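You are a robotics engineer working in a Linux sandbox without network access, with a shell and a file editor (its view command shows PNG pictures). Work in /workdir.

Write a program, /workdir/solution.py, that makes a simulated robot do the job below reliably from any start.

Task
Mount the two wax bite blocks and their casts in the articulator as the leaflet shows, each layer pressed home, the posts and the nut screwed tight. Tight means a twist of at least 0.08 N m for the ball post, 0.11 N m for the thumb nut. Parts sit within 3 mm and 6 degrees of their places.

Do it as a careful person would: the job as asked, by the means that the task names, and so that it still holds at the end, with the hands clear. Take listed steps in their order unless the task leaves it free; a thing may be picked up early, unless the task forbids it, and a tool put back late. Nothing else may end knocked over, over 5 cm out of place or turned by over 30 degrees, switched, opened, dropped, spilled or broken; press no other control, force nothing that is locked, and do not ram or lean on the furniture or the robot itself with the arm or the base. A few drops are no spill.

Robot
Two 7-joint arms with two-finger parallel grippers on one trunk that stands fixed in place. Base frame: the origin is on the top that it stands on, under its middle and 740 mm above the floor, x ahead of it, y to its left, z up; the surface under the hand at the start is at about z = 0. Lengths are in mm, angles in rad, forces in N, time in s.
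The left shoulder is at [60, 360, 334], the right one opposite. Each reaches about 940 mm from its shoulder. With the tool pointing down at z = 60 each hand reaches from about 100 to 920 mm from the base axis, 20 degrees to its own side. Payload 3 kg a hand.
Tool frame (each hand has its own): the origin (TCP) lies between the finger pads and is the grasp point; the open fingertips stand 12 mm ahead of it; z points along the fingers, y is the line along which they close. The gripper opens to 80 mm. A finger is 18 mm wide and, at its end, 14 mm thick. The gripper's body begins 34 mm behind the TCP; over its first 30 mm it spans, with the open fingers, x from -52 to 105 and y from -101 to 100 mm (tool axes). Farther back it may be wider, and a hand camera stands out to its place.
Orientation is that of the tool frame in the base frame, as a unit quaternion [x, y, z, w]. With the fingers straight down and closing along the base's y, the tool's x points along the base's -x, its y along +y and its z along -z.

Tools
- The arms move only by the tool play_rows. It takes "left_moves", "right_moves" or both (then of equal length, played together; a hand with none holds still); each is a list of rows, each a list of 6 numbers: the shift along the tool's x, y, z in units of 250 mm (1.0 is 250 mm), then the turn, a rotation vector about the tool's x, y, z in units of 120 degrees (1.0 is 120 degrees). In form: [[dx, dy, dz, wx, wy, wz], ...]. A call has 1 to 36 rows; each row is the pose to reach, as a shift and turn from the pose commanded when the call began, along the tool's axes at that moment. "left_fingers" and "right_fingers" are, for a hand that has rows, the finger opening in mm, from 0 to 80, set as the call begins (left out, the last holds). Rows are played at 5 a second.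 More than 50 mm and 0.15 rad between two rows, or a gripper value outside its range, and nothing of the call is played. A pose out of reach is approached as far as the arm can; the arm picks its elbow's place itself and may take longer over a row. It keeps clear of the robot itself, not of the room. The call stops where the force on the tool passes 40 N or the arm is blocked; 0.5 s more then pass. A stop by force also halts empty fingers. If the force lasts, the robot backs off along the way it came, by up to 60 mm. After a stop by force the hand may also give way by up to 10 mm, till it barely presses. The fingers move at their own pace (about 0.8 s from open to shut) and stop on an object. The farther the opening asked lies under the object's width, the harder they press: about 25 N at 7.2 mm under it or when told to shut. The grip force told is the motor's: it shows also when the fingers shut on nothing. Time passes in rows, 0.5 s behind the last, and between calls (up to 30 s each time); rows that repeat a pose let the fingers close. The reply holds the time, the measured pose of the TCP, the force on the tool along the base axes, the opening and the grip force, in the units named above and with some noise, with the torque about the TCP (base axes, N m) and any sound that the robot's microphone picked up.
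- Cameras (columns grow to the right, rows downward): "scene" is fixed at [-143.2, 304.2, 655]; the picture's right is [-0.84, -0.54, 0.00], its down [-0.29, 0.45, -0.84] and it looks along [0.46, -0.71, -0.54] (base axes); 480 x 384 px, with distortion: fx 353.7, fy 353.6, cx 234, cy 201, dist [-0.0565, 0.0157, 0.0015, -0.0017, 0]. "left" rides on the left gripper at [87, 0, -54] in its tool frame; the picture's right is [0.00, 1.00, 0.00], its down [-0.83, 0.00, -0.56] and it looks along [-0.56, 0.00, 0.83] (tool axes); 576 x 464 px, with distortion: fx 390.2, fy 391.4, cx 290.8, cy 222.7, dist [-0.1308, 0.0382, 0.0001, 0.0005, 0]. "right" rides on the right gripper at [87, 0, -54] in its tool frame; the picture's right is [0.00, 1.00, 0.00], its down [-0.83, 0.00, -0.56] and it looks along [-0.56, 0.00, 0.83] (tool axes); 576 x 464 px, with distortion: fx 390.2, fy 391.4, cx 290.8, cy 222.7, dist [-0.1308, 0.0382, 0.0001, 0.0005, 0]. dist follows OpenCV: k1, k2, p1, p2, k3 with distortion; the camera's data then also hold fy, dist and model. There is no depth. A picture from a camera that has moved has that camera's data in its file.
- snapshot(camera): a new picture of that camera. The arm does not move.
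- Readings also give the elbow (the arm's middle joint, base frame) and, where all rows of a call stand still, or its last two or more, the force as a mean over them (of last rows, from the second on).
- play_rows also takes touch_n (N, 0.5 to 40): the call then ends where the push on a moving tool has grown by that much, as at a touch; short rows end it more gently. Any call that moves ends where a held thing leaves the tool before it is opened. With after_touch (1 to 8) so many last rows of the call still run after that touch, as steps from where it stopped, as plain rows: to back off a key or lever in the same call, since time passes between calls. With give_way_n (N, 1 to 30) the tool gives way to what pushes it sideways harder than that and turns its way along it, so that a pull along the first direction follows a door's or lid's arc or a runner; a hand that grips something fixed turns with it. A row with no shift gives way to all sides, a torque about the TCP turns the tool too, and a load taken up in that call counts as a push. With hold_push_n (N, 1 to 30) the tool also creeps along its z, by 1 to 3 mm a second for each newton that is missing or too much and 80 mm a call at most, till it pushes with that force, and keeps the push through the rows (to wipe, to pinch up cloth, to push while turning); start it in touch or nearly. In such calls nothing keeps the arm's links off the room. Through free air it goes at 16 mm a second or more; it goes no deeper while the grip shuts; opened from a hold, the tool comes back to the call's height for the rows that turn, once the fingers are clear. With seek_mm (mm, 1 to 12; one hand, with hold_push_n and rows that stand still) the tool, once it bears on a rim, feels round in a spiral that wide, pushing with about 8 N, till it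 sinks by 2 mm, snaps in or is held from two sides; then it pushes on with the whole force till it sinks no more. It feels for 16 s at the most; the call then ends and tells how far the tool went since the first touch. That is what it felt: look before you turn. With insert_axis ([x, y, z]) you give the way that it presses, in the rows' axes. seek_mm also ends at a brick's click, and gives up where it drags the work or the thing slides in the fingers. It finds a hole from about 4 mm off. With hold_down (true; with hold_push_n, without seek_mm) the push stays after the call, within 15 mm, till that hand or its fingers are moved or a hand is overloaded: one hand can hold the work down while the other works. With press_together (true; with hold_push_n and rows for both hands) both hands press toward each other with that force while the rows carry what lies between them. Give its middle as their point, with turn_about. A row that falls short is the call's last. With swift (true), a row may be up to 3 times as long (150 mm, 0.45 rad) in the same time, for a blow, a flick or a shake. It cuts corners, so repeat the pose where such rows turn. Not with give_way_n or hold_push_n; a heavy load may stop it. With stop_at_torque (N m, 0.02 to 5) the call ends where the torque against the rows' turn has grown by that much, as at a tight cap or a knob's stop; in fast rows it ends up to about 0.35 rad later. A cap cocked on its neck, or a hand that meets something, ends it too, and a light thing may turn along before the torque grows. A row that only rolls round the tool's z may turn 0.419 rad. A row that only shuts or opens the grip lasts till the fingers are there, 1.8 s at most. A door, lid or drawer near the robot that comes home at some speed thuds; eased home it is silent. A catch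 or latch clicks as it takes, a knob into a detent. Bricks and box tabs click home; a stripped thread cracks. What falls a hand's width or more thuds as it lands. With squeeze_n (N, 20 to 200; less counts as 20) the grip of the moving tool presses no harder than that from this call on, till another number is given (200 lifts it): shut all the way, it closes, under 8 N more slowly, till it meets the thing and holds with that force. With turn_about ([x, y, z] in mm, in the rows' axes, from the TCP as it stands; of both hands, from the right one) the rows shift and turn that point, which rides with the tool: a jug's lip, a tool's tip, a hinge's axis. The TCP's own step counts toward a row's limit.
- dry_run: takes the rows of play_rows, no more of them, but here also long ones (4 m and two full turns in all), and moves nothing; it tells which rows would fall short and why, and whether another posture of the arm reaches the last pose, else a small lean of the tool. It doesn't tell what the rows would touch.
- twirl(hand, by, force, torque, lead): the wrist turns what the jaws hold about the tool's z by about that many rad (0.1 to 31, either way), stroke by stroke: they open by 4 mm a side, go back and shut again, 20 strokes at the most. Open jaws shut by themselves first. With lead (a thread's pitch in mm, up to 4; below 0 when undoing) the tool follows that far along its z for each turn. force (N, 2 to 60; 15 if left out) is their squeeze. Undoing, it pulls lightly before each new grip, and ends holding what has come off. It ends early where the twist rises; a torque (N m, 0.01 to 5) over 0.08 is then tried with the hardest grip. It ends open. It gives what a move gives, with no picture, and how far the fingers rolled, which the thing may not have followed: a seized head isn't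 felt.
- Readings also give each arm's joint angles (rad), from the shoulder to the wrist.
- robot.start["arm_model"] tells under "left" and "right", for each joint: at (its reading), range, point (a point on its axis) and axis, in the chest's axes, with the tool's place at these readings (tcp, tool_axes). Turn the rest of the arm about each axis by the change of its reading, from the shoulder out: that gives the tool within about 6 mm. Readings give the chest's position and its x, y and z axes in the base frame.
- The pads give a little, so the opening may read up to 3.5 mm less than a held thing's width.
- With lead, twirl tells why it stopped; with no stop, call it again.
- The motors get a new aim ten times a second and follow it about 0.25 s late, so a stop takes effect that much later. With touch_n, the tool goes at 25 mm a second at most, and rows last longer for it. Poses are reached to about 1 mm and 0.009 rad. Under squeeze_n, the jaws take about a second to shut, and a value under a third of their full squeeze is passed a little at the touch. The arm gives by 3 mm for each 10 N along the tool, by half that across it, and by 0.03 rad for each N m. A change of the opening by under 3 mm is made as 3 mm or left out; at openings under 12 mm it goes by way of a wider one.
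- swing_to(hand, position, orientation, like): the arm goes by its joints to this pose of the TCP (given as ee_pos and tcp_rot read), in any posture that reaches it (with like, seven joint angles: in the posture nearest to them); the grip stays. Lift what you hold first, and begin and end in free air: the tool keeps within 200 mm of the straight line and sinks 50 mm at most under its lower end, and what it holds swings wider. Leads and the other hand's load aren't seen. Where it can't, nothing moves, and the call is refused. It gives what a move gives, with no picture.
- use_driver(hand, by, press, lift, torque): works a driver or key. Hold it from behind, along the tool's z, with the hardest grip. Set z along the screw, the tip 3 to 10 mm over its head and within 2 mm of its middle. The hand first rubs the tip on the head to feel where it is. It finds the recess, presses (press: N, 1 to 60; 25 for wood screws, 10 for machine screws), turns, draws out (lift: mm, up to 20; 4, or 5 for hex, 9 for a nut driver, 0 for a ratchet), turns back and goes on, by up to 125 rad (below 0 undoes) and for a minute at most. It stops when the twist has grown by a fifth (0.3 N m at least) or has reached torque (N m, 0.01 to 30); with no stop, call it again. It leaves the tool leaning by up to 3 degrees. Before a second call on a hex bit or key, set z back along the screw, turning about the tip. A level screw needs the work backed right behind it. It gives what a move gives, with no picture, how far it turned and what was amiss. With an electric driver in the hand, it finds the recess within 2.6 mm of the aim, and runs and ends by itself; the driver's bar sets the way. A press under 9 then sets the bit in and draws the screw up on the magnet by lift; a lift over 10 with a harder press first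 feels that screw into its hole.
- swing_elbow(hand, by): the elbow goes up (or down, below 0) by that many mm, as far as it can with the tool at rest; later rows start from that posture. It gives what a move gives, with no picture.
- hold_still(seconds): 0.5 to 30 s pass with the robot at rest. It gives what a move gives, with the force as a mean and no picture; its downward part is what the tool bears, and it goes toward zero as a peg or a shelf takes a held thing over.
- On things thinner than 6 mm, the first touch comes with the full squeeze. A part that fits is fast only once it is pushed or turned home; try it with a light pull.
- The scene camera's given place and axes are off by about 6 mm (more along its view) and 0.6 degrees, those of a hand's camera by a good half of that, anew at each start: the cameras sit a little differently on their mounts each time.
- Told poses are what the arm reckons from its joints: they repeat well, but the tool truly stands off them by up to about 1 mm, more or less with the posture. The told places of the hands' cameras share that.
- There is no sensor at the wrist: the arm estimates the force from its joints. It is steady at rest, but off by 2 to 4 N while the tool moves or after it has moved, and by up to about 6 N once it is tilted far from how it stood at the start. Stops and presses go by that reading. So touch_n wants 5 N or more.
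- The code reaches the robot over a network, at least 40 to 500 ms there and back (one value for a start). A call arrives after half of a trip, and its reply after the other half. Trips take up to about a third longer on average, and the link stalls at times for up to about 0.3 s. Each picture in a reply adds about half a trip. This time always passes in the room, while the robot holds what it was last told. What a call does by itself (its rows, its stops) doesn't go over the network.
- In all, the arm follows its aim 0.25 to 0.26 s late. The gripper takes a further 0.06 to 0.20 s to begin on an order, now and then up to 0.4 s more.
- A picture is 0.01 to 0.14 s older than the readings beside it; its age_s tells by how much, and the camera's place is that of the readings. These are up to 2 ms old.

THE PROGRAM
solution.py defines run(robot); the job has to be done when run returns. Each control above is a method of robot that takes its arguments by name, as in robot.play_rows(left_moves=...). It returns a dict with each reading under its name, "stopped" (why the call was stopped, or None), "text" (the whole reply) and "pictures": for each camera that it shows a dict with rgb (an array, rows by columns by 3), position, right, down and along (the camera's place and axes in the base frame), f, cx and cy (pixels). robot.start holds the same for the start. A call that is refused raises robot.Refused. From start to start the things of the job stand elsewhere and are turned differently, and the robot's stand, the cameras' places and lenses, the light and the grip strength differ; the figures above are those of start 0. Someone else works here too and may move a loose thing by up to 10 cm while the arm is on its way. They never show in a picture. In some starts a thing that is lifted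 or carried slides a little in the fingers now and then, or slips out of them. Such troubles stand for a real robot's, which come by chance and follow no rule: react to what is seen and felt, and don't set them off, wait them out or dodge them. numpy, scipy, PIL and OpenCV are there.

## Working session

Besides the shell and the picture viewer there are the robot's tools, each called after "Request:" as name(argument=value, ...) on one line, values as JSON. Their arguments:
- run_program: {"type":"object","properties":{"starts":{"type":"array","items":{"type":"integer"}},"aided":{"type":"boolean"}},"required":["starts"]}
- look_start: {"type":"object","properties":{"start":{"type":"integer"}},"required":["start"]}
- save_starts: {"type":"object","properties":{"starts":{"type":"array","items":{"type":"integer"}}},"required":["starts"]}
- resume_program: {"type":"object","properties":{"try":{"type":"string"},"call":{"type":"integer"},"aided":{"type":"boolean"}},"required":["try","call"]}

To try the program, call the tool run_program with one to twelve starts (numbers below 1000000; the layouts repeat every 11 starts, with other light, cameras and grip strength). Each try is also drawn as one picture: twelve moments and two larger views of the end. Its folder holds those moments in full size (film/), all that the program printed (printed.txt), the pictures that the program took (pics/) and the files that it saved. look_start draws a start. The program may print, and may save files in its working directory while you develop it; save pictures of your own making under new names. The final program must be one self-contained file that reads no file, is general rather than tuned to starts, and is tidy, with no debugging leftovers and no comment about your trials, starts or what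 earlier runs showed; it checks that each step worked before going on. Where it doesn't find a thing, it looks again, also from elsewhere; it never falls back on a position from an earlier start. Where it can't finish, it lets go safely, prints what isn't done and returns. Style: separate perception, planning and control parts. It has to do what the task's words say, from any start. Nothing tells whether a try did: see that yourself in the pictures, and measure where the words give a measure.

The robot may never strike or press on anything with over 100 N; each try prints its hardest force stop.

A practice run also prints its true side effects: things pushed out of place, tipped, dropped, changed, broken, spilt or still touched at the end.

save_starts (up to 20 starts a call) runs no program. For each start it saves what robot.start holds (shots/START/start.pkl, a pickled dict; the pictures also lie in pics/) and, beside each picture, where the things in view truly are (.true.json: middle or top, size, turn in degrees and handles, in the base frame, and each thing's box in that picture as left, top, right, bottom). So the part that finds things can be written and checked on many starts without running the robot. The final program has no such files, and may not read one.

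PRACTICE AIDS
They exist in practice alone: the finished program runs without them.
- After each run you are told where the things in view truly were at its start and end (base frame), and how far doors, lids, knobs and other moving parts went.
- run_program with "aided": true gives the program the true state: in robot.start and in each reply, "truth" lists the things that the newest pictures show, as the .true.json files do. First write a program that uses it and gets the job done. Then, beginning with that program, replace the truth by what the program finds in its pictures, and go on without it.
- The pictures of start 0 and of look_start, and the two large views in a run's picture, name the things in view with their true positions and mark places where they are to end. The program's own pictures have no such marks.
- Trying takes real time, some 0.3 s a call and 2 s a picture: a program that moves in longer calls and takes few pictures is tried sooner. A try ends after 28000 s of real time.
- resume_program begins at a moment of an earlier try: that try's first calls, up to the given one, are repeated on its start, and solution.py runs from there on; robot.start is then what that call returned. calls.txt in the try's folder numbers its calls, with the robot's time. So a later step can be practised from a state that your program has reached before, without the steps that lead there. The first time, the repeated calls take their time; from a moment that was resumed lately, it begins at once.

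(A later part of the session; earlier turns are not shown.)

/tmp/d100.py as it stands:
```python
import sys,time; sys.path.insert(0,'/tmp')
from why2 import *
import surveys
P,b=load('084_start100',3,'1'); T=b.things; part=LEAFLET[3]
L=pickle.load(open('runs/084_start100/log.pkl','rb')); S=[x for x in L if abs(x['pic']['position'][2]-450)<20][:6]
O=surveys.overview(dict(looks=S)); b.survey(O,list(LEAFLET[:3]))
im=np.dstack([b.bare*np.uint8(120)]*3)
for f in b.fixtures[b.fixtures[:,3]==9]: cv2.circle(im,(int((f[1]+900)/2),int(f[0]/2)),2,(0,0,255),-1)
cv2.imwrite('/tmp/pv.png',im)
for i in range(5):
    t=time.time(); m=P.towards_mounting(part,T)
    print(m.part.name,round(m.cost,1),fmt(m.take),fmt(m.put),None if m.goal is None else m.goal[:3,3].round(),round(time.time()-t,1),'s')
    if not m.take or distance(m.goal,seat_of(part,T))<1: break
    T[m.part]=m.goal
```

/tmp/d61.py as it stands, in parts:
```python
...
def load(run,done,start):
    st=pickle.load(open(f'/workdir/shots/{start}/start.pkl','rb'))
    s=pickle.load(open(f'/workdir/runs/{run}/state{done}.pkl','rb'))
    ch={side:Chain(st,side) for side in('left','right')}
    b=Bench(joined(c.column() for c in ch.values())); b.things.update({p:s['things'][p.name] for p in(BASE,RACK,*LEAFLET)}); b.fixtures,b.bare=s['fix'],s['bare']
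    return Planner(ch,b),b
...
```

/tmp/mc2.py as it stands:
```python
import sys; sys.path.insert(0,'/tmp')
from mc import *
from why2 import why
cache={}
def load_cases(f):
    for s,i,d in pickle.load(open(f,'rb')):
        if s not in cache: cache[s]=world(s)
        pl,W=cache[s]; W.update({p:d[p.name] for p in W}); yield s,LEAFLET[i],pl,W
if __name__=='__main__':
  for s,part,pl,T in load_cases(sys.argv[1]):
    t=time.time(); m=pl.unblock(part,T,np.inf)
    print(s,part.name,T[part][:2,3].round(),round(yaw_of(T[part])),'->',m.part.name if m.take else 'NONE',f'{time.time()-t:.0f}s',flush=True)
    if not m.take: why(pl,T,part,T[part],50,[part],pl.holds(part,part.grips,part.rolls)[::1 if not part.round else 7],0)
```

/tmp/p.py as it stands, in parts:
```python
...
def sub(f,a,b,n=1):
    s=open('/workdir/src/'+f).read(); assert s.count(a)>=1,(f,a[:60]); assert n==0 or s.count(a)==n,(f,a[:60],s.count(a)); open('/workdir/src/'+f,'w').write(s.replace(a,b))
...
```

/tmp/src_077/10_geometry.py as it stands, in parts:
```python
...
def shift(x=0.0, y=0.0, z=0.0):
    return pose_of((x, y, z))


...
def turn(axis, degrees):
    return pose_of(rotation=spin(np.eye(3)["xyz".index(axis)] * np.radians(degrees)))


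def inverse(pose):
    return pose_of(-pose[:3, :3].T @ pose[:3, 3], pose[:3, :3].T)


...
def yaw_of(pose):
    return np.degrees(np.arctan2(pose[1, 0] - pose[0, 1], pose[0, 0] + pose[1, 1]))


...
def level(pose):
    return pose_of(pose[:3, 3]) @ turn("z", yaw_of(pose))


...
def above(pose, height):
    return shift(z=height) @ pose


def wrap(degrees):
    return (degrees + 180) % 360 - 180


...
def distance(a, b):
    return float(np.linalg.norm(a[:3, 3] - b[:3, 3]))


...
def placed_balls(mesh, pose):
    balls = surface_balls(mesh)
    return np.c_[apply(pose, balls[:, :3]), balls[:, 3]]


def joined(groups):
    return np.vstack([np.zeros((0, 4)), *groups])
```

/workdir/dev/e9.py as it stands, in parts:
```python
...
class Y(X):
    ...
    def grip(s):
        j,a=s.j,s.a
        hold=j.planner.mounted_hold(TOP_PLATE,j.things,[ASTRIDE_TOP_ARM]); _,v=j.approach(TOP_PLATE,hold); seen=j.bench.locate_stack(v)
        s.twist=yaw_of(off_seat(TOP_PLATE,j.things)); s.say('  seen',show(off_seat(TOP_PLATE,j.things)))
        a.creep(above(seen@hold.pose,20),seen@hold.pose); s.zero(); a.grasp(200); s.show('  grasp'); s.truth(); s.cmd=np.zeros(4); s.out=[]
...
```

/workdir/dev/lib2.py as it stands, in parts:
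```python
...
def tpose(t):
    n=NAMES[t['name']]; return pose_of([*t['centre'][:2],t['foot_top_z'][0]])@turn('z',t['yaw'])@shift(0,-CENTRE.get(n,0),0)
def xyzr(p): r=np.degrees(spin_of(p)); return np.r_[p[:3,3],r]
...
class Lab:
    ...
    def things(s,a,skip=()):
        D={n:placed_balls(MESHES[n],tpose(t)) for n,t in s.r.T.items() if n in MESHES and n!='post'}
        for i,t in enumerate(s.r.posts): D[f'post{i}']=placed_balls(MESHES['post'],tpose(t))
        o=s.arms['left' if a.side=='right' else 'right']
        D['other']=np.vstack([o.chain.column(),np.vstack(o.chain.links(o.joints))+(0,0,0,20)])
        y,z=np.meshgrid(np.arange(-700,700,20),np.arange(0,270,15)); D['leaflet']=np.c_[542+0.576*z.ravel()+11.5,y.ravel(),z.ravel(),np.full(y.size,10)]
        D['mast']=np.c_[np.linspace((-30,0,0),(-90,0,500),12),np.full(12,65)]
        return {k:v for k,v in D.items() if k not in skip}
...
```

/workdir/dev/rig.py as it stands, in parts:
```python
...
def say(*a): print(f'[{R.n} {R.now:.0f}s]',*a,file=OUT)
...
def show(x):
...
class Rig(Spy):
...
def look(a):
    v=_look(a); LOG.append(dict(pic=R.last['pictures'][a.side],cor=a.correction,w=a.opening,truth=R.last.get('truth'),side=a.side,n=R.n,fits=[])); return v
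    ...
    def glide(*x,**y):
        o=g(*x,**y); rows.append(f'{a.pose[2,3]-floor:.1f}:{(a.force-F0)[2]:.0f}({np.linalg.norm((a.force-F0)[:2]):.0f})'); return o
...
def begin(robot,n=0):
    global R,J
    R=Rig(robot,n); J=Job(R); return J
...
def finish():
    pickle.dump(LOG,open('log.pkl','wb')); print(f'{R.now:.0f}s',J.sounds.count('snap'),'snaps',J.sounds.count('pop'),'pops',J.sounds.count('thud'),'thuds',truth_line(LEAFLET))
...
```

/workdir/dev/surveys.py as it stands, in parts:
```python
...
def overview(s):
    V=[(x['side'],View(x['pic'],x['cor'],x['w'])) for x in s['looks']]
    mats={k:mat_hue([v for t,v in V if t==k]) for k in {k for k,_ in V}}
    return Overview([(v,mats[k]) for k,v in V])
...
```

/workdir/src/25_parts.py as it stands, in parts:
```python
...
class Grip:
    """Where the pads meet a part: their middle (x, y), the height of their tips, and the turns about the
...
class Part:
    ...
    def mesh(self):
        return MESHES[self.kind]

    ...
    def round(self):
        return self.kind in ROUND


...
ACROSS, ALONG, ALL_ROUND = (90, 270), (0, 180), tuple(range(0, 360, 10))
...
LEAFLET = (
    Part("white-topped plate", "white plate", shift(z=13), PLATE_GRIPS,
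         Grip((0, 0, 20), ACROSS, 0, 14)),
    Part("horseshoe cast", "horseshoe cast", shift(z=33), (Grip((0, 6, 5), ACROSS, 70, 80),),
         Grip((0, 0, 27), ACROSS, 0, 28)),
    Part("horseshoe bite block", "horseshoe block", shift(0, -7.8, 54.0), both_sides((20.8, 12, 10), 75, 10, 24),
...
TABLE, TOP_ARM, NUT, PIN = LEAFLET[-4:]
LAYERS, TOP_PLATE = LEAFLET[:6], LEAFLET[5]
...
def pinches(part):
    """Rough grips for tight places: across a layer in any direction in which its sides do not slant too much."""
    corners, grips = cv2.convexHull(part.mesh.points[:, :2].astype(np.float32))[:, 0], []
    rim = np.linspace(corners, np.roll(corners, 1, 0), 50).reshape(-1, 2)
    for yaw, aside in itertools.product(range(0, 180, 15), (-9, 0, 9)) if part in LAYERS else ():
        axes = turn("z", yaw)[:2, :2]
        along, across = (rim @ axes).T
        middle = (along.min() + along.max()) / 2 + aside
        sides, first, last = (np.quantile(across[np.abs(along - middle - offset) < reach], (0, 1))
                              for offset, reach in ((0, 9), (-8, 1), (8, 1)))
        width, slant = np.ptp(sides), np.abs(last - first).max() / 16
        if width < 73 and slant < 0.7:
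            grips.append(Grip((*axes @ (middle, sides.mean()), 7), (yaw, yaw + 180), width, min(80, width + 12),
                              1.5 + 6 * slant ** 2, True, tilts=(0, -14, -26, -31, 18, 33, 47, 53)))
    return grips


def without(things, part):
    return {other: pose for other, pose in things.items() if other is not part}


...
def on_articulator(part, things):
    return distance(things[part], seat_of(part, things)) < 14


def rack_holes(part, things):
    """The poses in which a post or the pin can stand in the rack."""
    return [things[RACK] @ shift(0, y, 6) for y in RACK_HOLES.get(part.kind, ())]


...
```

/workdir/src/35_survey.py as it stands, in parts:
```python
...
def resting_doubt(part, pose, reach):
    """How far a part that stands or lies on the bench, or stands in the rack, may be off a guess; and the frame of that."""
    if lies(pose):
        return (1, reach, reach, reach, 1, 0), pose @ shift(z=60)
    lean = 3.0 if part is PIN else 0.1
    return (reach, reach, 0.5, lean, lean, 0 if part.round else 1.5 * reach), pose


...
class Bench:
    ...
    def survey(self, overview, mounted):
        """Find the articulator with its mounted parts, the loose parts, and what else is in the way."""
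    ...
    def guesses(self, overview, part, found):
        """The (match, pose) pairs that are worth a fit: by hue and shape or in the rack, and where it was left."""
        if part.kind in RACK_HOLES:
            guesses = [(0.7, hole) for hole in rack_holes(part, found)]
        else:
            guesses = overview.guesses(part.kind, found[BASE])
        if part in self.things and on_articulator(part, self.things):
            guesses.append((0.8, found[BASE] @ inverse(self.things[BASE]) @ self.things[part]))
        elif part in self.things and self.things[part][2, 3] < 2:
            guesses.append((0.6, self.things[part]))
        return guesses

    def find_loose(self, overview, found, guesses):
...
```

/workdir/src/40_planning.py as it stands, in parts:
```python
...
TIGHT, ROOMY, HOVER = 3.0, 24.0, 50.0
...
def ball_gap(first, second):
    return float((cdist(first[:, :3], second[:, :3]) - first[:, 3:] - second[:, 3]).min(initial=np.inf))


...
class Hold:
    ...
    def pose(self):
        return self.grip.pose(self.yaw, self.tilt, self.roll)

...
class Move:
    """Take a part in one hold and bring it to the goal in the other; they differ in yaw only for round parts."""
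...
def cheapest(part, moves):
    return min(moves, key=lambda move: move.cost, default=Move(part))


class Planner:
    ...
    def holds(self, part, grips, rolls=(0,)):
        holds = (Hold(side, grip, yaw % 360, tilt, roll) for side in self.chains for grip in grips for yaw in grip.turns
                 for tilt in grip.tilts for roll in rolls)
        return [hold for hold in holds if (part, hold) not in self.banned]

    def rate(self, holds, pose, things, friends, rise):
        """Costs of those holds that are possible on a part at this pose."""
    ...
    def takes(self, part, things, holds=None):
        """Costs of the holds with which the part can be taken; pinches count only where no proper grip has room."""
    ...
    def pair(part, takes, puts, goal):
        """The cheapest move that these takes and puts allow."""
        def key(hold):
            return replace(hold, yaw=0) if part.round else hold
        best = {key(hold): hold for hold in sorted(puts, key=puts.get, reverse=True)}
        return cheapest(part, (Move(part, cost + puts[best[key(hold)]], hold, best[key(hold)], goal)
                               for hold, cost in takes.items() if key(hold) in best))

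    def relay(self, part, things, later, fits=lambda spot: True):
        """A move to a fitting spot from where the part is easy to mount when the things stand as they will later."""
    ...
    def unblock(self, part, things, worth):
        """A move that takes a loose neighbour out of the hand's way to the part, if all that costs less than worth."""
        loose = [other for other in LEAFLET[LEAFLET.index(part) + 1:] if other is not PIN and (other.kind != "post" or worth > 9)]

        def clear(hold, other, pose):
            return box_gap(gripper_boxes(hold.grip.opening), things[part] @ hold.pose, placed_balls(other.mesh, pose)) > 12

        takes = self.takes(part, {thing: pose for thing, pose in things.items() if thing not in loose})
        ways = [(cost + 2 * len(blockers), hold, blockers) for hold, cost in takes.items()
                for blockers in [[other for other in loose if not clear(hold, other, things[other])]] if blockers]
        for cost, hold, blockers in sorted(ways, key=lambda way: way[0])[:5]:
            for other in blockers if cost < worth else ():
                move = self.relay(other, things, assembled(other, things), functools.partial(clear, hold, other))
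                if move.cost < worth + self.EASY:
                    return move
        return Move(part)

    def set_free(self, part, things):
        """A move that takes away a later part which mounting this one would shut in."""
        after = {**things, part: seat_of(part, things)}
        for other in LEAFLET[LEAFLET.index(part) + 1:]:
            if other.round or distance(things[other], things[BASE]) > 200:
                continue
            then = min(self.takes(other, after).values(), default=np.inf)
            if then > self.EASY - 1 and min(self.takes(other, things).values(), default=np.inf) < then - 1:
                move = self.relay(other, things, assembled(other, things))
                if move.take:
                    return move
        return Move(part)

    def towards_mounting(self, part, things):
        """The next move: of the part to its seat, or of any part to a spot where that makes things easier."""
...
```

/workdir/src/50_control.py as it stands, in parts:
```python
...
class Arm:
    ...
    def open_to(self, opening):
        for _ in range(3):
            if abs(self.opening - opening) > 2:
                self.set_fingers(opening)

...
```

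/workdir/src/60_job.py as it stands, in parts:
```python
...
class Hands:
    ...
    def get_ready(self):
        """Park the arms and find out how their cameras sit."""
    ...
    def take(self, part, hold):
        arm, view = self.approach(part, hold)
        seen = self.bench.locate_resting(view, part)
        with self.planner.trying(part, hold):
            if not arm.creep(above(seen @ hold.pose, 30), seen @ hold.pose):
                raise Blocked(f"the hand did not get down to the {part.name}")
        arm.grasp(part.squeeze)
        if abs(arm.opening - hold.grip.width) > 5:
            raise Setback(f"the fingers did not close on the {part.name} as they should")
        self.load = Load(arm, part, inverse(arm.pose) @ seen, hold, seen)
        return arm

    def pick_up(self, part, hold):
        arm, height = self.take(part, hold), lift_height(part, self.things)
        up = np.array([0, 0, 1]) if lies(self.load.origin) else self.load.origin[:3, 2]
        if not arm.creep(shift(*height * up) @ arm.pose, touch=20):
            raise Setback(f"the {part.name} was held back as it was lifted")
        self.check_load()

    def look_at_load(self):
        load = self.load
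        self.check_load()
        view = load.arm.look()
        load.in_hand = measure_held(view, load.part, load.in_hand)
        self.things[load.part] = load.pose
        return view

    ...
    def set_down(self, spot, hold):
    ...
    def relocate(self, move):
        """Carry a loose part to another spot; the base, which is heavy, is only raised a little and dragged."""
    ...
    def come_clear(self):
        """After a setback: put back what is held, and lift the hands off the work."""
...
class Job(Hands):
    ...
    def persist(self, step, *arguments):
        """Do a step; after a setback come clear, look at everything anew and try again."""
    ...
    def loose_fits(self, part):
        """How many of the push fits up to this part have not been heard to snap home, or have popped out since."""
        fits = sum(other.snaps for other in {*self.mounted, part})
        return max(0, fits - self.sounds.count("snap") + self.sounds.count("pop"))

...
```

```bash
cd /workdir; cat > /tmp/e1.py <<'E'
import sys; sys.path.insert(0,'/tmp')
from p import *
sub('35_survey.py','''        if part in self.things and on_articulator(part, self.things):
            guesses.append((0.8, found[BASE] @ inverse(self.things[BASE]) @ self.things[part]))
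        elif part in self.things and self.things[part][2, 3] < 2:
            guesses.append((0.6, self.things[part]))
        return guesses
''','''        if part in self.things and on_articulator(part, self.things):
            guesses.append((0.8, found[BASE] @ inverse(self.things[BASE]) @ self.things[part]))
        return guesses + [(0.65, pose) for other, pose in self.things.items() if other.kind == part.kind and pose[2, 3] < 2]
''')
E
python /tmp/e1.py; cat > dev/pinchinfo.py <<'E'
from core import *
def info(part,g):
    corners=cv2.convexHull(part.mesh.points[:, :2].astype(np.float32))[:, 0]; rim = np.linspace(corners, np.roll(corners, 1, 0), 50).reshape(-1, 2)
    axes=turn('z',g.turns[0])[:2,:2]; al,ac=(rim@axes).T; m=(np.array(g.point[:2])@axes)[0]
    f,l=(np.quantile(ac[np.abs(al-m-o)<1],(0,1)) for o in(-8,8)); s=(l-f)/16
    return round(m-(al.min()+al.max())/2),round(float(s[1]-s[0])/2,2),round(float(s.mean()),2)
E
cd dev; python -c "
from pinchinfo import *
p=LEAFLET[3]
print([(g.turns[0],round(g.width),*info(p,g)) for g in pinches(p)])"; cd ..; cat > solution.py <<'E'
import sys; sys.path.insert(0,'/workdir/dev')
from rig import *
from pinchinfo import info
def run(robot):
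    j=begin(robot); P=j.planner
    try:
        j.get_ready(); j.survey([])
        for part,n in((LEAFLET[3],99),(LEAFLET[1],4)):
            j.relocate(P.relay(part,j.things,j.things)); home=j.things[part]
            G=sorted((g for g in pinches(part) if g.turns[0]<=90),key=lambda g:g.cost)
            for g in G[1:] if n>50 else G[2::3]:
                tk=P.takes(part,j.things,P.holds(part,[g]))
                if not tk: continue
                h=min(tk,key=lambda h:tk[h]-h.cost+(h.tilt not in(47,-26))); y0=yaw_of(j.things[part]); p0=j.things[part][:2,3]; res='ok'
                try:
                    j.pick_up(part,h); w=j.load.arm.opening; ih=j.load.in_hand; j.look_at_load(); d=inverse(ih)@j.load.in_hand; res=f'ok w={w} d={xyzr(d)}'
                    j.set_down(level(j.load.origin),h)
                except Setback as e: res=str(e)[:25]+f' w={j.arms[h.side].opening}'; j.come_clear()
                a=j.arms[h.side]; a.open_to(80); a.glide(above(a.pose,40)); a.look(); q=tpose(R.T[part.kind]); j.things[part]=q
                print(part.kind[:3],g.turns[0],round(g.width),info(part,g),'t',h.tilt,res,'moved',(q[:2,3]-p0).round(),round(wrap(yaw_of(q)-y0)))
                if distance(q,home)>25: j.relocate(P.pair(part,P.takes(part,j.things),P.takes(part,{**j.things,part:home}),home))
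    except Exception: traceback.print_exc(file=OUT); print(traceback.format_exc()[-400:])
E
```

```text
[(0, 53, -9, 0.25, -0.23), (0, 53, 0, 0.0, 0.0), (0, 53, 9, -0.25, 0.23), (15, 56, -9, -0.07, -0.16), (15, 54, 0, -0.27, 0.01), (15, 50, 9, -0.49, 0.21), (30, 60, -9, -0.26, -0.23), (30, 56, 0, -0.44, -0.12), (30, 49, 9, -0.59, 0.02), (45, 65, -9, -0.2, -0.21), (60, 66, 0, -0.25, -0.19), (75, 59, -9, 0.48, 0.17), (75, 63, 0, 0.32, 0.19), (75, 65, 9, -0.17, -0.2), (90, 55, -9, 0.54, 0.0), (90, 60, 0, 0.35, 0.0), (90, 64, 9, 0.24, 0.0), (105, 59, -9, 0.48, -0.17), (105, 63, 0, 0.32, -0.19), (105, 65, 9, -0.17, 0.2), (120, 66, 0, -0.25, 0.19), (135, 65, -9, -0.2, 0.21), (150, 60, -9, -0.26, 0.23), (150, 56, 0, -0.44, 0.12), (150, 49, 9, -0.59, -0.02), (165, 56, -9, -0.07, 0.16), (165, 54, 0, -0.27, -0.01), (165, 50, 9, -0.49, -0.21)]
```

Request:
run_program(starts=[7], aided=true)

```text
start 7: the program ran to its end; ended at 119 s after 65 calls; force stops 0; side effects: none; picture: runs/086_start7/film.png
truly, at the start (base frame, mm): articulator base middle [272.0, -153.0, 12.0], turned -88.0 degrees; articulator top arm middle [475.0, -162.0, 9.0], turned 0.0 degrees; incisal pin middle [344.0, -370.0, 69.0], turned -87.0 degrees; white-topped mounting plate middle [178.0, -25.0, 13.0], turned -72.0 degrees; horseshoe master cast middle [329.0, -7.0, 14.0], turned -96.0 degrees; horseshoe bite block middle [417.0, -26.0, 10.0], turned -107.0 degrees; palate bite block middle [127.0, -206.0, 10.0], turned -66.0 degrees; keyed master cast middle [334.0, -283.0, 13.0], turned -86.0 degrees; blue-topped mounting plate middle [424.0, -332.0, 19.0], turned -103.0 degrees; ball post middle [237.0, -375.0, 64.0], turned 93.0 degrees; ball post middle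 [292.0, -372.0, 64.0], turned 93.0 degrees; incisal table middle [175.0, 51.0, 7.0], turned 79.0 degrees; thumb nut middle [418.0, 82.0, 8.0], turned 111.0 degrees; bite leaflet middle [647.0, -173.0, 133.0], turned -90.0 degrees; post holder middle [292.0, -372.0, 17.0], turned -87.0 degrees; orange towel middle [251.0, -583.0, 18.0], its own corners [[272.0, -569.0, 3.0], [321.0, -685.0, 12.0], [185.0, -613.0, 6.0], [235.0, -440.0, 3.0]], 34% lying open
truly, at the end (base frame, mm): articulator base middle [272.0, -153.0, 12.0], turned -88.0 degrees; articulator top arm middle [475.0, -162.0, 9.0], turned 0.0 degrees; incisal pin middle [344.0, -370.0, 69.0], turned -87.0 degrees; white-topped mounting plate middle [178.0, -25.0, 13.0], turned -72.0 degrees; horseshoe master cast middle [329.0, -7.0, 14.0], turned -96.0 degrees; horseshoe bite block middle [417.0, -26.0, 10.0], turned -107.0 degrees; palate bite block middle [113.0, -138.0, 10.0], turned -66.0 degrees; keyed master cast middle [334.0, -283.0, 13.0], turned -86.0 degrees; blue-topped mounting plate middle [424.0, -332.0, 19.0], turned -103.0 degrees; ball post middle [237.0, -375.0, 64.0], turned 93.0 degrees; ball post middle [292.0, -372.0, 64.0], turned 93.0 degrees; incisal table middle [175.0, 51.0, 7.0], turned 79.0 degrees; thumb nut middle [418.0, 82.0, 8.0], turned 111.0 degrees; blue stone cast middle [244.0, 130.0, 11.0], turned -95.0 degrees; post holder middle [292.0, -372.0, 17.0], turned -87.0 degrees; waxed lower denture middle [340.0, 130.0, 11.0], turned -84.0 degrees
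Traceback (most recent call last):
  File "solution.py", line 19, in run
    a=j.arms[h.side]; a.open_to(80); a.glide(above(a.pose,40)); a.look(); q=tpose(R.T[part.kind]); j.things[part]=q
                                                                                  ^^^
AttributeError: 'NoneType' object has no attribute 'T'
```

```bash
cd /workdir; sed -i 's/q=tpose(R.T\[/q=tpose(j.arms["left"].robot.T[/' solution.py
```

```text
(no output)
```

Request:
run_program(starts=[7], aided=true)

```text
start 7: the program ran to its end; ended at 735 s after 467 calls; force stops 0; side effects: none; picture: runs/087_start7/film.png
truly, at the start (base frame, mm): articulator base middle [272.0, -153.0, 12.0], turned -88.0 degrees; articulator top arm middle [475.0, -162.0, 9.0], turned 0.0 degrees; incisal pin middle [344.0, -370.0, 69.0], turned -87.0 degrees; white-topped mounting plate middle [178.0, -25.0, 13.0], turned -72.0 degrees; horseshoe master cast middle [329.0, -7.0, 14.0], turned -96.0 degrees; horseshoe bite block middle [417.0, -26.0, 10.0], turned -107.0 degrees; palate bite block middle [127.0, -206.0, 10.0], turned -66.0 degrees; keyed master cast middle [334.0, -283.0, 13.0], turned -86.0 degrees; blue-topped mounting plate middle [424.0, -332.0, 19.0], turned -103.0 degrees; ball post middle [237.0, -375.0, 64.0], turned 93.0 degrees; ball post middle [292.0, -372.0, 64.0], turned 93.0 degrees; incisal table middle [175.0, 51.0, 7.0], turned 79.0 degrees; thumb nut middle [418.0, 82.0, 8.0], turned 111.0 degrees; bite leaflet middle [647.0, -173.0, 133.0], turned -90.0 degrees; post holder middle [292.0, -372.0, 17.0], turned -87.0 degrees; orange towel middle [251.0, -583.0, 18.0], its own corners [[272.0, -569.0, 3.0], [321.0, -685.0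, 12.0], [185.0, -613.0, 6.0], [235.0, -440.0, 3.0]], 34% lying open
truly, at the end (base frame, mm): articulator base middle [272.0, -153.0, 12.0], turned -88.0 degrees; articulator top arm middle [475.0, -162.0, 9.0], turned 0.0 degrees; incisal pin middle [344.0, -370.0, 69.0], turned -87.0 degrees; white-topped mounting plate middle [178.0, -25.0, 13.0], turned -72.0 degrees; horseshoe master cast middle [290.0, 9.0, 14.0], turned -133.0 degrees; horseshoe bite block middle [417.0, -26.0, 10.0], turned -107.0 degrees; palate bite block middle [116.0, -135.0, 10.0], turned -75.0 degrees; keyed master cast middle [334.0, -283.0, 13.0], turned -86.0 degrees; blue-topped mounting plate middle [424.0, -332.0, 19.0], turned -103.0 degrees; ball post middle [237.0, -375.0, 64.0], turned 93.0 degrees; ball post middle [292.0, -372.0, 64.0], turned 93.0 degrees; incisal table middle [175.0, 51.0, 7.0], turned 79.0 degrees; thumb nut middle [418.0, 82.0, 8.0], turned 111.0 degrees; blue stone cast middle [244.0, 130.0, 11.0], turned -95.0 degrees; waxed lower denture middle [340.0, 130.0, 11.0], turned -84.0 degrees; flask bottom middle [245.0, 255.0, 15.0], turned -86.0 degrees
pal 15 56 (-9, -0.07, -0.16) t 0 the fingers did not close w=50.6 moved [3. 2.] 0
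pal 90 64 (9, 0.24, 0.0) t -26 ok w=61.8 d=[ 0.6 -0.9  0.5 -0.9 -0.4  1.3] moved [-0.  0.] -2
pal 15 54 (0, -0.27, 0.01) t 0 the fingers did not close w=48.6 moved [0. 1.] 0
pal 90 60 (0, 0.35, 0.0) t 0 ok w=57.0 d=[-0.2 -1.4 -0.6 -1.1 -0.9 -0.8] moved [ 1. -0.] 2
pal 75 65 (9, -0.17, -0.2) t 0 ok w=61.8 d=[-0.5  0.1  0.4  0.   0.4 -0. ] moved [0. 0.] 0
pal 45 65 (-9, -0.2, -0.21) t 0 ok w=62.4 d=[ 0.3  0.5 -0.4  1.6 -0.5  0.7] moved [ 0. -2.] 0
pal 60 66 (0, -0.25, -0.19) t 0 ok w=62.4 d=[-0.1  1.  -0.5  1.3  0.1 -0.4] moved [-1. -1.] 0
pal 0 53 (9, -0.25, 0.23) t -26 the fingers did not close w=47.7 moved [1. 1.] -1
pal 0 53 (-9, 0.25, -0.23) t 0 the fingers did not close w=47.7 moved [1. 0.] 0
pal 30 60 (-9, -0.26, -0.23) t 0 the fingers did not close w=50.6 moved [-1.  3.] 5
pal 75 63 (0, 0.32, 0.19) t 0 ok w=60.5 d=[-0.4  1.7 -0.2  1.6  0.2 -1. ] moved [-1.  0.] -1
pal 90 55 (-9, 0.54, 0.0) t -26 ok w=52.2 d=[-0.6  0.1 -0.3 -0.1  0.5 -1.2] moved [ 0. -0.] 1
pal 30 56 (0, -0.44, -0.12) t 0 the fingers did not close w=46.1 moved [-2.  3.] 7
pal 30 49 (9, -0.59, 0.02) t 0 the fingers did not close w=0.3 moved [ 4. 41.] -61
pal 75 59 (-9, 0.48, 0.17) t 0 the fingers did not close w=52.5 moved [3. 5.] -9
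pal 15 50 (9, -0.49, 0.21) t -26 the fingers did not close w=44.2 moved [ 1. -0.] 1
hor 90 72 (9, 0.17, 0.0) t 0 ok w=70.7 d=[ 0.6  0.2 -0.  -0.  -0.1  0.1] moved [-0. -0.] -1
hor 90 69 (0, 0.28, 0.0) t 0 ok w=68.8 d=[ 1.1  0.1 -0.  -0.3  0.  -0.1] moved [-2.  0.] 0
hor 90 65 (-9, 0.42, 0.0) t 0 ok w=62.1 d=[ 0.4  0.1 -0.1 -0.5  0.2 -0.1] moved [0. 0.] 0
hor 30 73 (0, -0.45, -0.11) t 47 the fingers did not close w=26.6 moved [23.  8.] -36
```

```bash
cd /workdir; cat > /tmp/e1.py <<'E'
import sys; sys.path.insert(0,'/tmp')
from p import *
sub('25_parts.py','''        width, slant = np.ptp(sides), np.abs(last - first).max() / 16
        if width < 73 and slant < 0.7:
''','''        width, wedge, slant = np.ptp(sides), np.ptp(last - first) / 32, np.abs(last - first).max() / 16
        if width < 73 and wedge < 0.4 and slant < 0.55:
''')
sub('40_planning.py','''    def set_free(self, part, things):''','''    def shove(self, part, things):
        """A push with the shut fingers that brings a layer out of a corner in which no grip has room."""
        others = joined([self.bench.fixtures, *(placed_balls(other.mesh, pose) for other, pose in without(things, part).items())])
        middle, best = (part.mesh.points.min(0) + part.mesh.points.max(0)) / 2 * (1, 1, 0), Move(part)
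        for heading in range(0, 360, 20) if part in LAYERS else ():
            way = turn("z", heading)[:3, 0]
            behind = middle + way * (((part.mesh.points - middle) @ way).min() - 18)
            holds = self.holds(part, [Grip((*behind[:2], 7), ALL_ROUND[::2], 0, 0, rough=True, tilts=(0, -14, -31, 26, 40, 53))])
            costs = dict.fromkeys(holds, 0.0)
            for reach in (25, 0, 50, 75):
                goal = things[part] @ shift(*reach * way)
                if not costs or (reach and ball_gap(placed_balls(part.mesh, goal), others) < 8):
                    break
                moved = {**things, part: goal}
                costs = {hold: max(cost, costs[hold]) for hold, cost in self.rate(list(costs), goal, moved, (), HOVER).items()}
                if costs and reach > 25:
                    hold = min(costs, key=lambda hold: costs[hold] + hold.cost)
                    onward = min(self.takes(part, moved, self.holds(part, part.grips)).values(), default=np.inf)
                    best = cheapest(part, [best, Move(part, costs[hold] + hold.cost + 2 * onward, hold, hold, goal)])
        return best

    def set_free(self, part, things):''')
E
python /tmp/e1.py; cat > /tmp/mc3.py <<'E'
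import sys; sys.path.insert(0,'/tmp')
from mc2 import *
for s,part,pl,T in load_cases(sys.argv[1]):
    if part not in LAYERS: continue
    tk=pl.takes(part,T,pl.holds(part,pinches(part))); t=time.time(); m=pl.shove(part,T)
    print(s,part.kind[:3],T[part][:2,3].round(),len(tk),f'{m.cost:.1f}',f'{time.time()-t:.0f}s',end=' | ',flush=True)
E
export OMP_NUM_THREADS=1 OPENBLAS_NUM_THREADS=1; (timeout 570 python /tmp/mc3.py /tmp/mcA.pkl > /tmp/a.txt &) ; timeout 570 python /tmp/mc3.py /tmp/mcB.pkl > /tmp/b.txt; sleep 8; cat /tmp/a.txt; echo; tail -1 /tmp/b.txt
```

```text
11 whi [ 178. -380.] 8 inf 6s | 12 pal [ 219. -250.] 3 5.7 6s | 12 pal [ 133. -259.] 1 inf 5s | 12 pal [ 147. -257.] 4 inf 5s | 12 pal [ 151. -267.] 1 inf 5s | 12 pal [ 138. -273.] 0 inf 5s | 12 pal [ 138. -254.] 3 inf 6s | 12 hor [340.  42.] 142 0.2 27s | 12 hor [349.  47.] 153 0.5 18s | 13 pal [ 130. -263.] 0 inf 6s | 13 pal [ 112. -253.] 0 inf 6s | 13 pal [ 232. -302.] 5 inf 5s | 13 pal [ 119. -252.] 5 inf 6s | 13 pal [ 127. -262.] 0 inf 7s | 13 pal [ 131. -262.] 0 inf 6s | 13 hor [289. -52.] 239 0.4 28s | 13 hor [260. -59.] 211 0.0 29s | 14 pal [ 269. -296.] 3 inf 9s | 14 pal [ 174. -339.] 0 inf 4s | 14 pal [ 157. -296.] 0 inf 7s | 14 pal [ 148. -273.] 13 9.2 8s | 14 pal [ 135. -250.] 36 6.8 11s | 14 hor [323.  39.] 186 0.1 42s | 
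16 pal [ 136. -272.] 10 inf 7s | 16 pal [ 107. -252.] 9 inf 7s | 16 pal [ 124. -258.] 12 12.1 8s | 17 pal [ 157. -295.] 9 inf 6s | 17 pal [ 139. -278.] 0 inf 6s | 17 pal [ 175. -332.] 5 inf 6s | 17 pal [ 173. -336.] 3 inf 6s | 17 hor [345.  34.] 153 0.1 25s | 17 hor [282. -70.] 169 0.7 24s | 18 pal [ 115. -260.] 0 inf 6s | 18 hor [265. -54.] 176 0.6 27s | 19 whi [ 185. -377.] 21 8.7 12s | 19 hor [ 376. -298.] 144 1.5 16s | 20 pal [ 173. -310.] 3 inf 7s | 20 pal [ 150. -283.] 8 inf 6s | 20 pal [ 151. -293.] 4 inf 6s | 20 hor [257. -11.] 204 0.0 38s | 21 pal [ 136. -264.] 6 inf 7s | 21 pal [  94. -239.] 13 12.0 9s | 21 pal [ 101. -243.] 14 inf 10s | 21 pal [ 101. -248.] 3 inf 8s | 21 pal [ 159. -277.] 4 inf 7s | 21 pal [  94. -247.] 2 inf 7s | 
```

```bash
cd /workdir; cat > /tmp/e1.py <<'E'
import sys; sys.path.insert(0,'/tmp')
from p import *
s=open('/workdir/src/40_planning.py').read(); i=s.index('    def shove('); k=s.index('    def set_free(')
open('/workdir/src/40_planning.py','w').write(s[:i]+s[k:])
sub('25_parts.py','''        if width < 73 and wedge < 0.4 and slant < 0.55:
''','''        if width < 73 and slant < 0.7:
''')
sub('25_parts.py','1.5 + 6 * slant ** 2, True','1.5 + 3 * slant + 25 * max(0, wedge - 0.35), True')
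sub('25_parts.py','"""Rough grips for tight places: across a layer in any direction in which its sides do not slant too much."""','"""Rough grips for tight places, across a layer in any direction; the more its sides form a wedge, the worse."""')
sub('40_planning.py',''' if other is not PIN and (other.kind != "post" or worth > 9)]''',''' if other is not PIN]''')
sub('40_planning.py','''        ways = [(cost + 2 * len(blockers), hold, blockers) for hold, cost in takes.items()
''','''        ways = [(cost + sum(5 if other.kind == "post" else 2 for other in blockers), hold, blockers) for hold, cost in takes.items()
''')
sub('60_job.py','''        if abs(arm.opening - hold.grip.width) > 5:''','''        if abs(arm.opening - hold.grip.width) > (11 if hold.grip.rough else 5):''')
E
python /tmp/e1.py; python /tmp/d100.py; cat > solution.py <<'E'
import sys; sys.path.insert(0,'/workdir/dev')
from rig import *
def run(robot):
    j=begin(robot)
    try:
        j.get_ready(); j.mounted+=LEAFLET[:3]; j.sounds+=['snap']*3; j.survey(j.mounted)
        for part in LEAFLET[3:4]:
            j.persist(j.mount,part); j.mounted.append(part); j.loose_before=j.loose_fits(part)
        j.survey(j.mounted); say('post',show(j.things[LEAFLET[6]]),show(j.things[LEAFLET[7]]))
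        j.pick_up(LEAFLET[6],j.planner.towards_mounting(LEAFLET[6],j.things).take); j.come_clear()
    except Exception: traceback.print_exc(file=OUT); print(traceback.format_exc()[-400:])
    finally: finish()
E
```

```text
keyed cast 1.3 l w58 y0 t0 r0 l w58 y0 t0 r0 [220. -20.   0.] 7.9 s
first ball post 1.0 l w18 y210 t-14 r0 l w18 y150 t-14 r0 [280.  40.   0.] 15.0 s
palate bite block 9.6 l w56 y330 t-31 r0 l w56 y330 t-31 r0 [400. -20.   0.] 7.3 s
palate bite block 0.0 l w62 y90 t0 r0 l w62 y90 t0 r0 [ 252. -169.   73.] 3.7 s
```

Request:
resume_program(try="083_start100", call=140, aided=true)

```text
start 100: the program ran to its end; ended at 561 s after 127 calls; force stops 0; side effects: none; picture: runs/088_start100/film.png
truly, at the start (base frame, mm): articulator base middle [254.0, -170.0, 12.0], turned -93.0 degrees; articulator top arm middle [475.0, -162.0, 9.0], turned 0.0 degrees; incisal pin middle [399.0, -375.0, 69.0], turned -78.0 degrees; white-topped mounting plate middle [216.0, -39.0, 13.0], turned -92.0 degrees; horseshoe master cast middle [317.0, -34.0, 14.0], turned -95.0 degrees; horseshoe bite block middle [418.0, -25.0, 10.0], turned -84.0 degrees; palate bite block middle [205.0, -299.0, 10.0], turned -110.0 degrees; keyed master cast middle [321.0, -295.0, 13.0], turned -88.0 degrees; blue-topped mounting plate middle [410.0, -295.0, 19.0], turned -89.0 degrees; ball post middle [295.0, -397.0, 64.0], turned 102.0 degrees; ball post middle [349.0, -386.0, 64.0], turned 102.0 degrees; incisal table middle [150.0, 20.0, 7.0], turned 93.0 degrees; thumb nut middle [430.0, 44.0, 8.0], turned 108.0 degrees; bite leaflet middle [642.0, -160.0, 133.0], turned -90.0 degrees; post holder middle [349.0, -386.0, 17.0], turned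 -78.0 degrees; orange towel middle [251.0, -583.0, 18.0], its own corners [[272.0, -569.0, 3.0], [321.0, -685.0, 12.0], [185.0, -613.0, 6.0], [235.0, -440.0, 3.0]], 34% lying open
truly, at the end (base frame, mm): articulator base middle [254.0, -170.0, 12.0], turned -93.0 degrees; articulator top arm middle [475.0, -162.0, 9.0], turned 0.0 degrees; incisal pin middle [399.0, -375.0, 69.0], turned -78.0 degrees; white-topped mounting plate middle [259.0, -171.0, 26.0], turned -93.0 degrees; horseshoe master cast middle [258.0, -170.0, 47.0], turned -93.0 degrees; horseshoe bite block middle [252.0, -170.0, 64.0], turned -93.0 degrees; palate bite block middle [187.0, -377.0, 10.0], turned -118.0 degrees; keyed master cast middle [219.0, -19.0, 13.0], turned -89.0 degrees; blue-topped mounting plate middle [410.0, -295.0, 19.0], turned -89.0 degrees; ball post middle [280.0, 40.0, 58.0], turned -60.0 degrees; ball post middle [349.0, -386.0, 64.0], turned 102.0 degrees; incisal table middle [150.0, 20.0, 7.0], turned 93.0 degrees; thumb nut middle [430.0, 44.0, 8.0], turned 108.0 degrees; orange towel middle [251.0, -583.0, 18.0], its own corners [[272.0, -569.0, 3.0], [321.0, -685.0, 12.0], [185.0, -613.0, 6.0], [235.0, -440.0, 3.0]], 34% lying open
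Trying again: the hand did not get down to the palate bite block.

  File "/workdir/dev/rig.py", line 24, in g
    o=f(self,*a,**k)
  File "/workdir/src/60_job.py", line 127, in survey
    self.bench.survey(self.overview(260, -60), mounted)
    ~~~~~~~~~~~~~~~~~^^^^^^^^^^^^^^^^^^^^^^^^^^^^^^^^^^
  File "/workdir/src/35_survey.py", line 109, in survey
    raise NotFound(f"not found: the {' and the '.join(missing)}")
core.NotFound: not found: the second ball post

560s 3 snaps 0 pops 0 thuds whip 1,0,-0 y0 | horc -0,-0,-0 y0 | horb 0,-1,-0 y0 | palb 209,-55,-74 y-25 | keyc -149,-47,-87 y4 | blup 117,157,-108 y4 | posp 161,37,-7 | posp -161,-54,-13 | inct -184,-51,-13 | topa -22,215,-120 y93 | thun -223,160,-136 | incp 197,219,-20 t3
```

```bash
cd /workdir; grep -v "fit locate\|fit camera\|inspect\|press over" runs/088_start100/trace.txt | cut -c1-170 | tail -42
```

```text
[127 560s] SETBACK not found: the second ball post
Traceback (most recent call last):
  File "/workdir/src/60_job.py", line 251, in persist
    return step(*arguments)
  File "/workdir/dev/rig.py", line 84, in mount
    say('=====',part.name); _mount(j,part); say('TRUE',truth_line([*j.mounted,part]),'loose',j.loose_fits(part))
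                            ~~~~~~^^^^^^^^
  File "/workdir/src/60_job.py", line 268, in mount
    self.put_on(self.bring(part))
                ~~~~~~~~~~^^^^^^
  File "/workdir/src/60_job.py", line 295, in bring
    self.relocate(move)
    ~~~~~~~~~~~~~^^^^^^
  File "/workdir/src/60_job.py", line 195, in relocate
    self.pick_up(move.part, move.take)
    ~~~~~~~~~~~~^^^^^^^^^^^^^^^^^^^^^^
  File "/workdir/src/60_job.py", line 149, in pick_up
    arm, height = self.take(part, hold), lift_height(part, self.things)
                  ~~~~~~~~~^^^^^^^^^^^^
  File "/workdir/dev/rig.py", line 24, in g
    o=f(self,*a,**k)
  File "/workdir/src/60_job.py", line 141, in take
    raise Blocked(f"the hand did not get down to the {part.name}")
core.Blocked: the hand did not get down to the palate bite block

During handling of the above exception, another exception occurred:

Traceback (most recent call last):
  File "solution.py", line 8, in run
    j.persist(j.mount,part); j.mounted.append(part); j.loose_before=j.loose_fits(part)
    ~~~~~~~~~^^^^^^^^^^^^^^
  File "/workdir/src/60_job.py", line 257, in persist
    self.survey(self.mounted)
    ~~~~~~~~~~~^^^^^^^^^^^^^^
  File "/workdir/dev/rig.py", line 24, in g
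    o=f(self,*a,**k)
  File "/workdir/src/60_job.py", line 127, in survey
    self.bench.survey(self.overview(260, -60), mounted)
    ~~~~~~~~~~~~~~~~~^^^^^^^^^^^^^^^^^^^^^^^^^^^^^^^^^^
  File "/workdir/src/35_survey.py", line 109, in survey
    raise NotFound(f"not found: the {' and the '.join(missing)}")
core.NotFound: not found: the second ball post
```

```bash
cd /workdir; grep -v "fit camera\|inspect\|press over" runs/088_start100/trace.txt | cut -c1-220 | grep -A9 "towards_mounting.*<palate"; sed -n 1,400p src/30_vision.py | sed -n 75,197p; cat > /tmp/sp.py <<'E'
import sys,time; sys.path.insert(0,'/tmp')
from why2 import *
import surveys
L=pickle.load(open('runs/088_start100/log.pkl','rb')); S=[x for x in L if abs(x['pic']['position'][2]-450)<20]
P,b=load('084_start100',3,'1')
for k in range(6,len(S),6):
    O=surveys.overview(dict(looks=S[k:k+6])); part=LEAFLET[6]; g=shift(280,40,0)
    f=O.fit(part.mesh,g,*resting_doubt(part,g,3)); print(k,round(f.support,2),f.count,f.pose[:3,3].round(1),[round(O.fit(part.mesh,h,*resting_doubt(part,h,3),[(RACK.mesh,b.things[RACK])]).support,2) for h in rack_holes(part,b.things)])
E
python /tmp/sp.py
```

```text
[77 445s] towards_mounting palate bite block . -> <palate bite block 9.0 l w65 y315 t-31 r0 > l w65 y315 t-31 r0 @[ 110.  -130.     0.  -117.6    0. ]>
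[77 445s] take palate bite block l w65 y315 t-31 r0
[82 460s]      fit locate s=0.57 n=476 d=[ 2.8 -2.  -0.6  0.  -0.1  0.3]
[83 463s]    ! left hand out of reach, approached as far as the arm can: row 5 (row 5: the arm would meet the robot's body; short by 6.0 mm and 0.0 rad)
[83 463s] SETBACK the hand did not get down to the palate bite block
[83 463s] come_clear
[84 465s]    ! left hand out of reach, approached as far as the arm can: row 8 (row 8: the arm would meet the robot's body; short by 5.0 mm and 0.0 rad)
[84 465s] survey (white-topped plate, horseshoe cast, horseshoe bite block)
[99 489s] SETBACK not found: the second ball post
[113 524s] SETBACK not found: the second ball post
    pixels: np.ndarray
    normals: np.ndarray


def outline(view, mesh, pose, others=(), spacing=4.0):
    eye = apply(inverse(pose), view.camera[:3, 3])
    facing = (((eye - mesh.points[mesh.faces[:, 0]]) * mesh.normals).sum(1) > 0)[mesh.edge_faces]
    edges = mesh.edges[(facing[:, 0] != facing[:, 1]) | (mesh.creases & facing.all(1))]
    ends = view.project(apply(pose, mesh.points))[edges]
    lengths = np.linalg.norm(ends[:, 1] - ends[:, 0], axis=1)
    reached = np.cumsum(lengths)
    spacing = min(spacing, reached[-1] / 24)
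    marks = np.arange(spacing / 2, reached[-1], spacing)
    index = np.searchsorted(reached, marks)
    edges, shares = edges[index], (1 - (reached[index] - marks) / lengths[index])[:, None]
    first, second = mesh.points[edges].transpose(1, 0, 2)
    points = first + shares * (second - first)
    pixels = view.project(apply(pose, points))
    along = unit(view.project(apply(pose, points + unit(second - first) * 0.2)) - pixels)
    keep = view.inside(pixels, 4)
    keep[keep] = ~view.hidden(apply(pose, points[keep]), [(mesh, pose), *others])
    return Outline(edges[keep], shares[keep], points[keep], pixels[keep], along[keep, ::-1] * (1, -1))


def edge_profiles(view, pixels, normals, reach):
    """Strength of the edge across each normal, at whole pixel offsets from -reach to reach."""
    across = pixels[:, None] + normals[:, None] * np.arange(-reach - 1, reach + 2)[:, None]
    along = (normals[:, ::-1] * (1, -1))[:, None]
    tones = sum(sample(view.tones, across + along * step) for step in (-1.5, 0, 1.5)) / 3
    slope = (tones[:, 2:] - tones[:, :-2]) / 2
    grey = slope.mean(-1, keepdims=True)
    strength = np.sqrt(grey[..., 0] ** 2 + 3 * ((slope - grey) ** 2).mean(-1))
    return strength * view.inside(across[:, 1:-1], 1)


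def edge_peaks(profiles):
    """Offsets, to a fraction of a pixel, and weights (0 to 1) of the edges in the profiles."""
    left, middle, right = profiles[:, :-2], profiles[:, 1:-1], profiles[:, 2:]
    peak = (middle > left) & (middle >= right)
    fraction = np.where(peak, (left - right) / np.minimum(2 * (left - 2 * middle + right), -1e-6), 0)
    offsets = np.arange(middle.shape[1]) - middle.shape[1] // 2 + fraction
    nearby = maximum_filter1d(middle, 7, axis=1)
    return offsets, peak * middle ** 2 / (middle ** 2 + 9) * middle / np.maximum(nearby, 1e-6)


def nudge(step):
    """Pose of a small step: three shifts, then three turns in degrees."""
    return pose_of(step[:3], spin(np.radians(step[3:])))


@dataclass
class Fit:
    pose: np.ndarray
    support: float = 0.0
    count: int = 0
    spread: np.ndarray = field(default_factory=lambda: np.full(6, np.inf))


def fit_edges(scenes, pose, doubt, frame=None, search=True):
    """Move a mesh from a guessed pose onto the edges of the pictures.

    A scene is (view, mesh, bodies that may hide it). Doubt is the standard deviation of the guess for
    three shifts and three turns in the given frame, by default the mesh's own.
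    """
    frame = pose if frame is None else frame
    local, doubt = inverse(frame) @ pose, np.maximum(np.asarray(doubt, float), 1e-4)

    def measure(step, reach, spacing):
        moved, slopes, profiles = frame @ nudge(step) @ local, [], []
        for view, mesh, others in scenes:
            line = outline(view, mesh, moved, others, spacing)
            if len(line.points):
                poses = [frame @ nudge(step + 0.01 * way) @ local for way in np.eye(6)]
                moves = np.stack([view.project(apply(p, line.points)) - line.pixels for p in poses], 1) / 0.01
                slopes.append((moves * line.normals[:, None]).sum(-1) * doubt)
                span = reach or int(np.clip(2.5 * np.linalg.norm(slopes[-1], axis=1).max(), 8, 60))
                profiles.append(edge_profiles(view, line.pixels, line.normals, span))
        if sum(map(len, slopes)) < 12:
            return None, None
        width = max(profile.shape[1] for profile in profiles)
        return np.vstack(slopes), np.vstack([np.pad(p, ((0, 0), ((width - p.shape[1]) // 2,) * 2)) for p in profiles])

    step = np.zeros(6)
    for stage, widths in enumerate(((3.0, 2.0, 1.5), (1.5, 1.0, 1.0), (1.0, 0.8, 0.8))):
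        if stage == 0 and search:
            slopes, profiles = measure(step, None, 6.0)
            if slopes is None:
                return Fit(pose)
            step = doubt * search_edges(slopes, edge_peaks(profiles)[1])
        slopes, profiles = measure(step, 9, 3.0)
        if slopes is None:
            return Fit(pose)
        change, support, covariance = settle_edges(slopes, *edge_peaks(profiles), step / doubt, widths)
        step = step + doubt * change
    return Fit(rigid(frame @ nudge(step) @ local), support, len(slopes), doubt * np.sqrt(np.diag(covariance)))


def search_edges(slopes, weights):
    """The step, in units of doubt, that brings most outline points onto edges; found by a narrowing random search."""
    random, middle, rows = np.random.default_rng(0), weights.shape[1] // 2, np.arange(len(weights))
    best, sway = np.zeros((1, 6)), np.median(np.linalg.norm(slopes, axis=1))
    for scale, tries in ((1.2, 4000), (0.35, 60), (0.12, 60), (0.05, 60)):
        blur = float(np.clip(0.3 * scale * sway, 1.0, 4.0))
        merit = np.minimum(gaussian_filter1d(weights ** 2, blur, axis=1, mode="constant") * blur * 2.5, 1.0)
        steps = np.vstack([best, (best[:, None] + scale * random.standard_normal((len(best), tries, 6))).reshape(-1, 6)])
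        columns = np.clip(np.rint(steps @ slopes.T).astype(int) + middle, 0, 2 * middle)
        score = merit[rows, columns].mean(1) - 0.004 * (steps ** 2).sum(1)
        best = steps[np.argsort(-score)[:30]]
    return best[0]


def settle_edges(slopes, offsets, weights, start, widths):
    """Least squares with soft matches between outline points and edges, in units of doubt."""
    change = np.zeros(6)
    for width in np.repeat(widths, 3):
        match = weights * np.exp(-0.5 * ((offsets - (slopes @ change)[:, None]) / width) ** 2)
        found = match.sum(1)
        target = (match * offsets).sum(1) / np.maximum(found, 1e-9)
        trust = found / (found + 0.25) / max(1.0, len(slopes) / 60) / (0.6 * width) ** 2
        normal = slopes.T @ (slopes * trust[:, None]) + np.eye(6)
        change = np.linalg.solve(normal, slopes.T @ (trust * target) - start)
    near = np.abs(offsets - (slopes @ change)[:, None]) < 1.5
    return change, float((weights * near).max(1).mean()), np.linalg.inv(normal)
6 0.57 109 [281.1  40.3  -0.3] [0.31, 0.64, 0.26]
12 0.55 116 [280.8  40.7  -0.7] [0.34, 0.67, 0.2]
18 0.57 105 [278.5  38.6  -0.5] [0.44, 0.61, 0.27]
```

```bash
cd /workdir; sed -i 's/(0.65, pose) for other/(0.75, pose) for other/' src/35_survey.py; grep -n "0.75, pose" src/35_survey.py
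```

```text
128:        return guesses + [(0.75, pose) for other, pose in self.things.items() if other.kind == part.kind and pose[2, 3] < 2]
```

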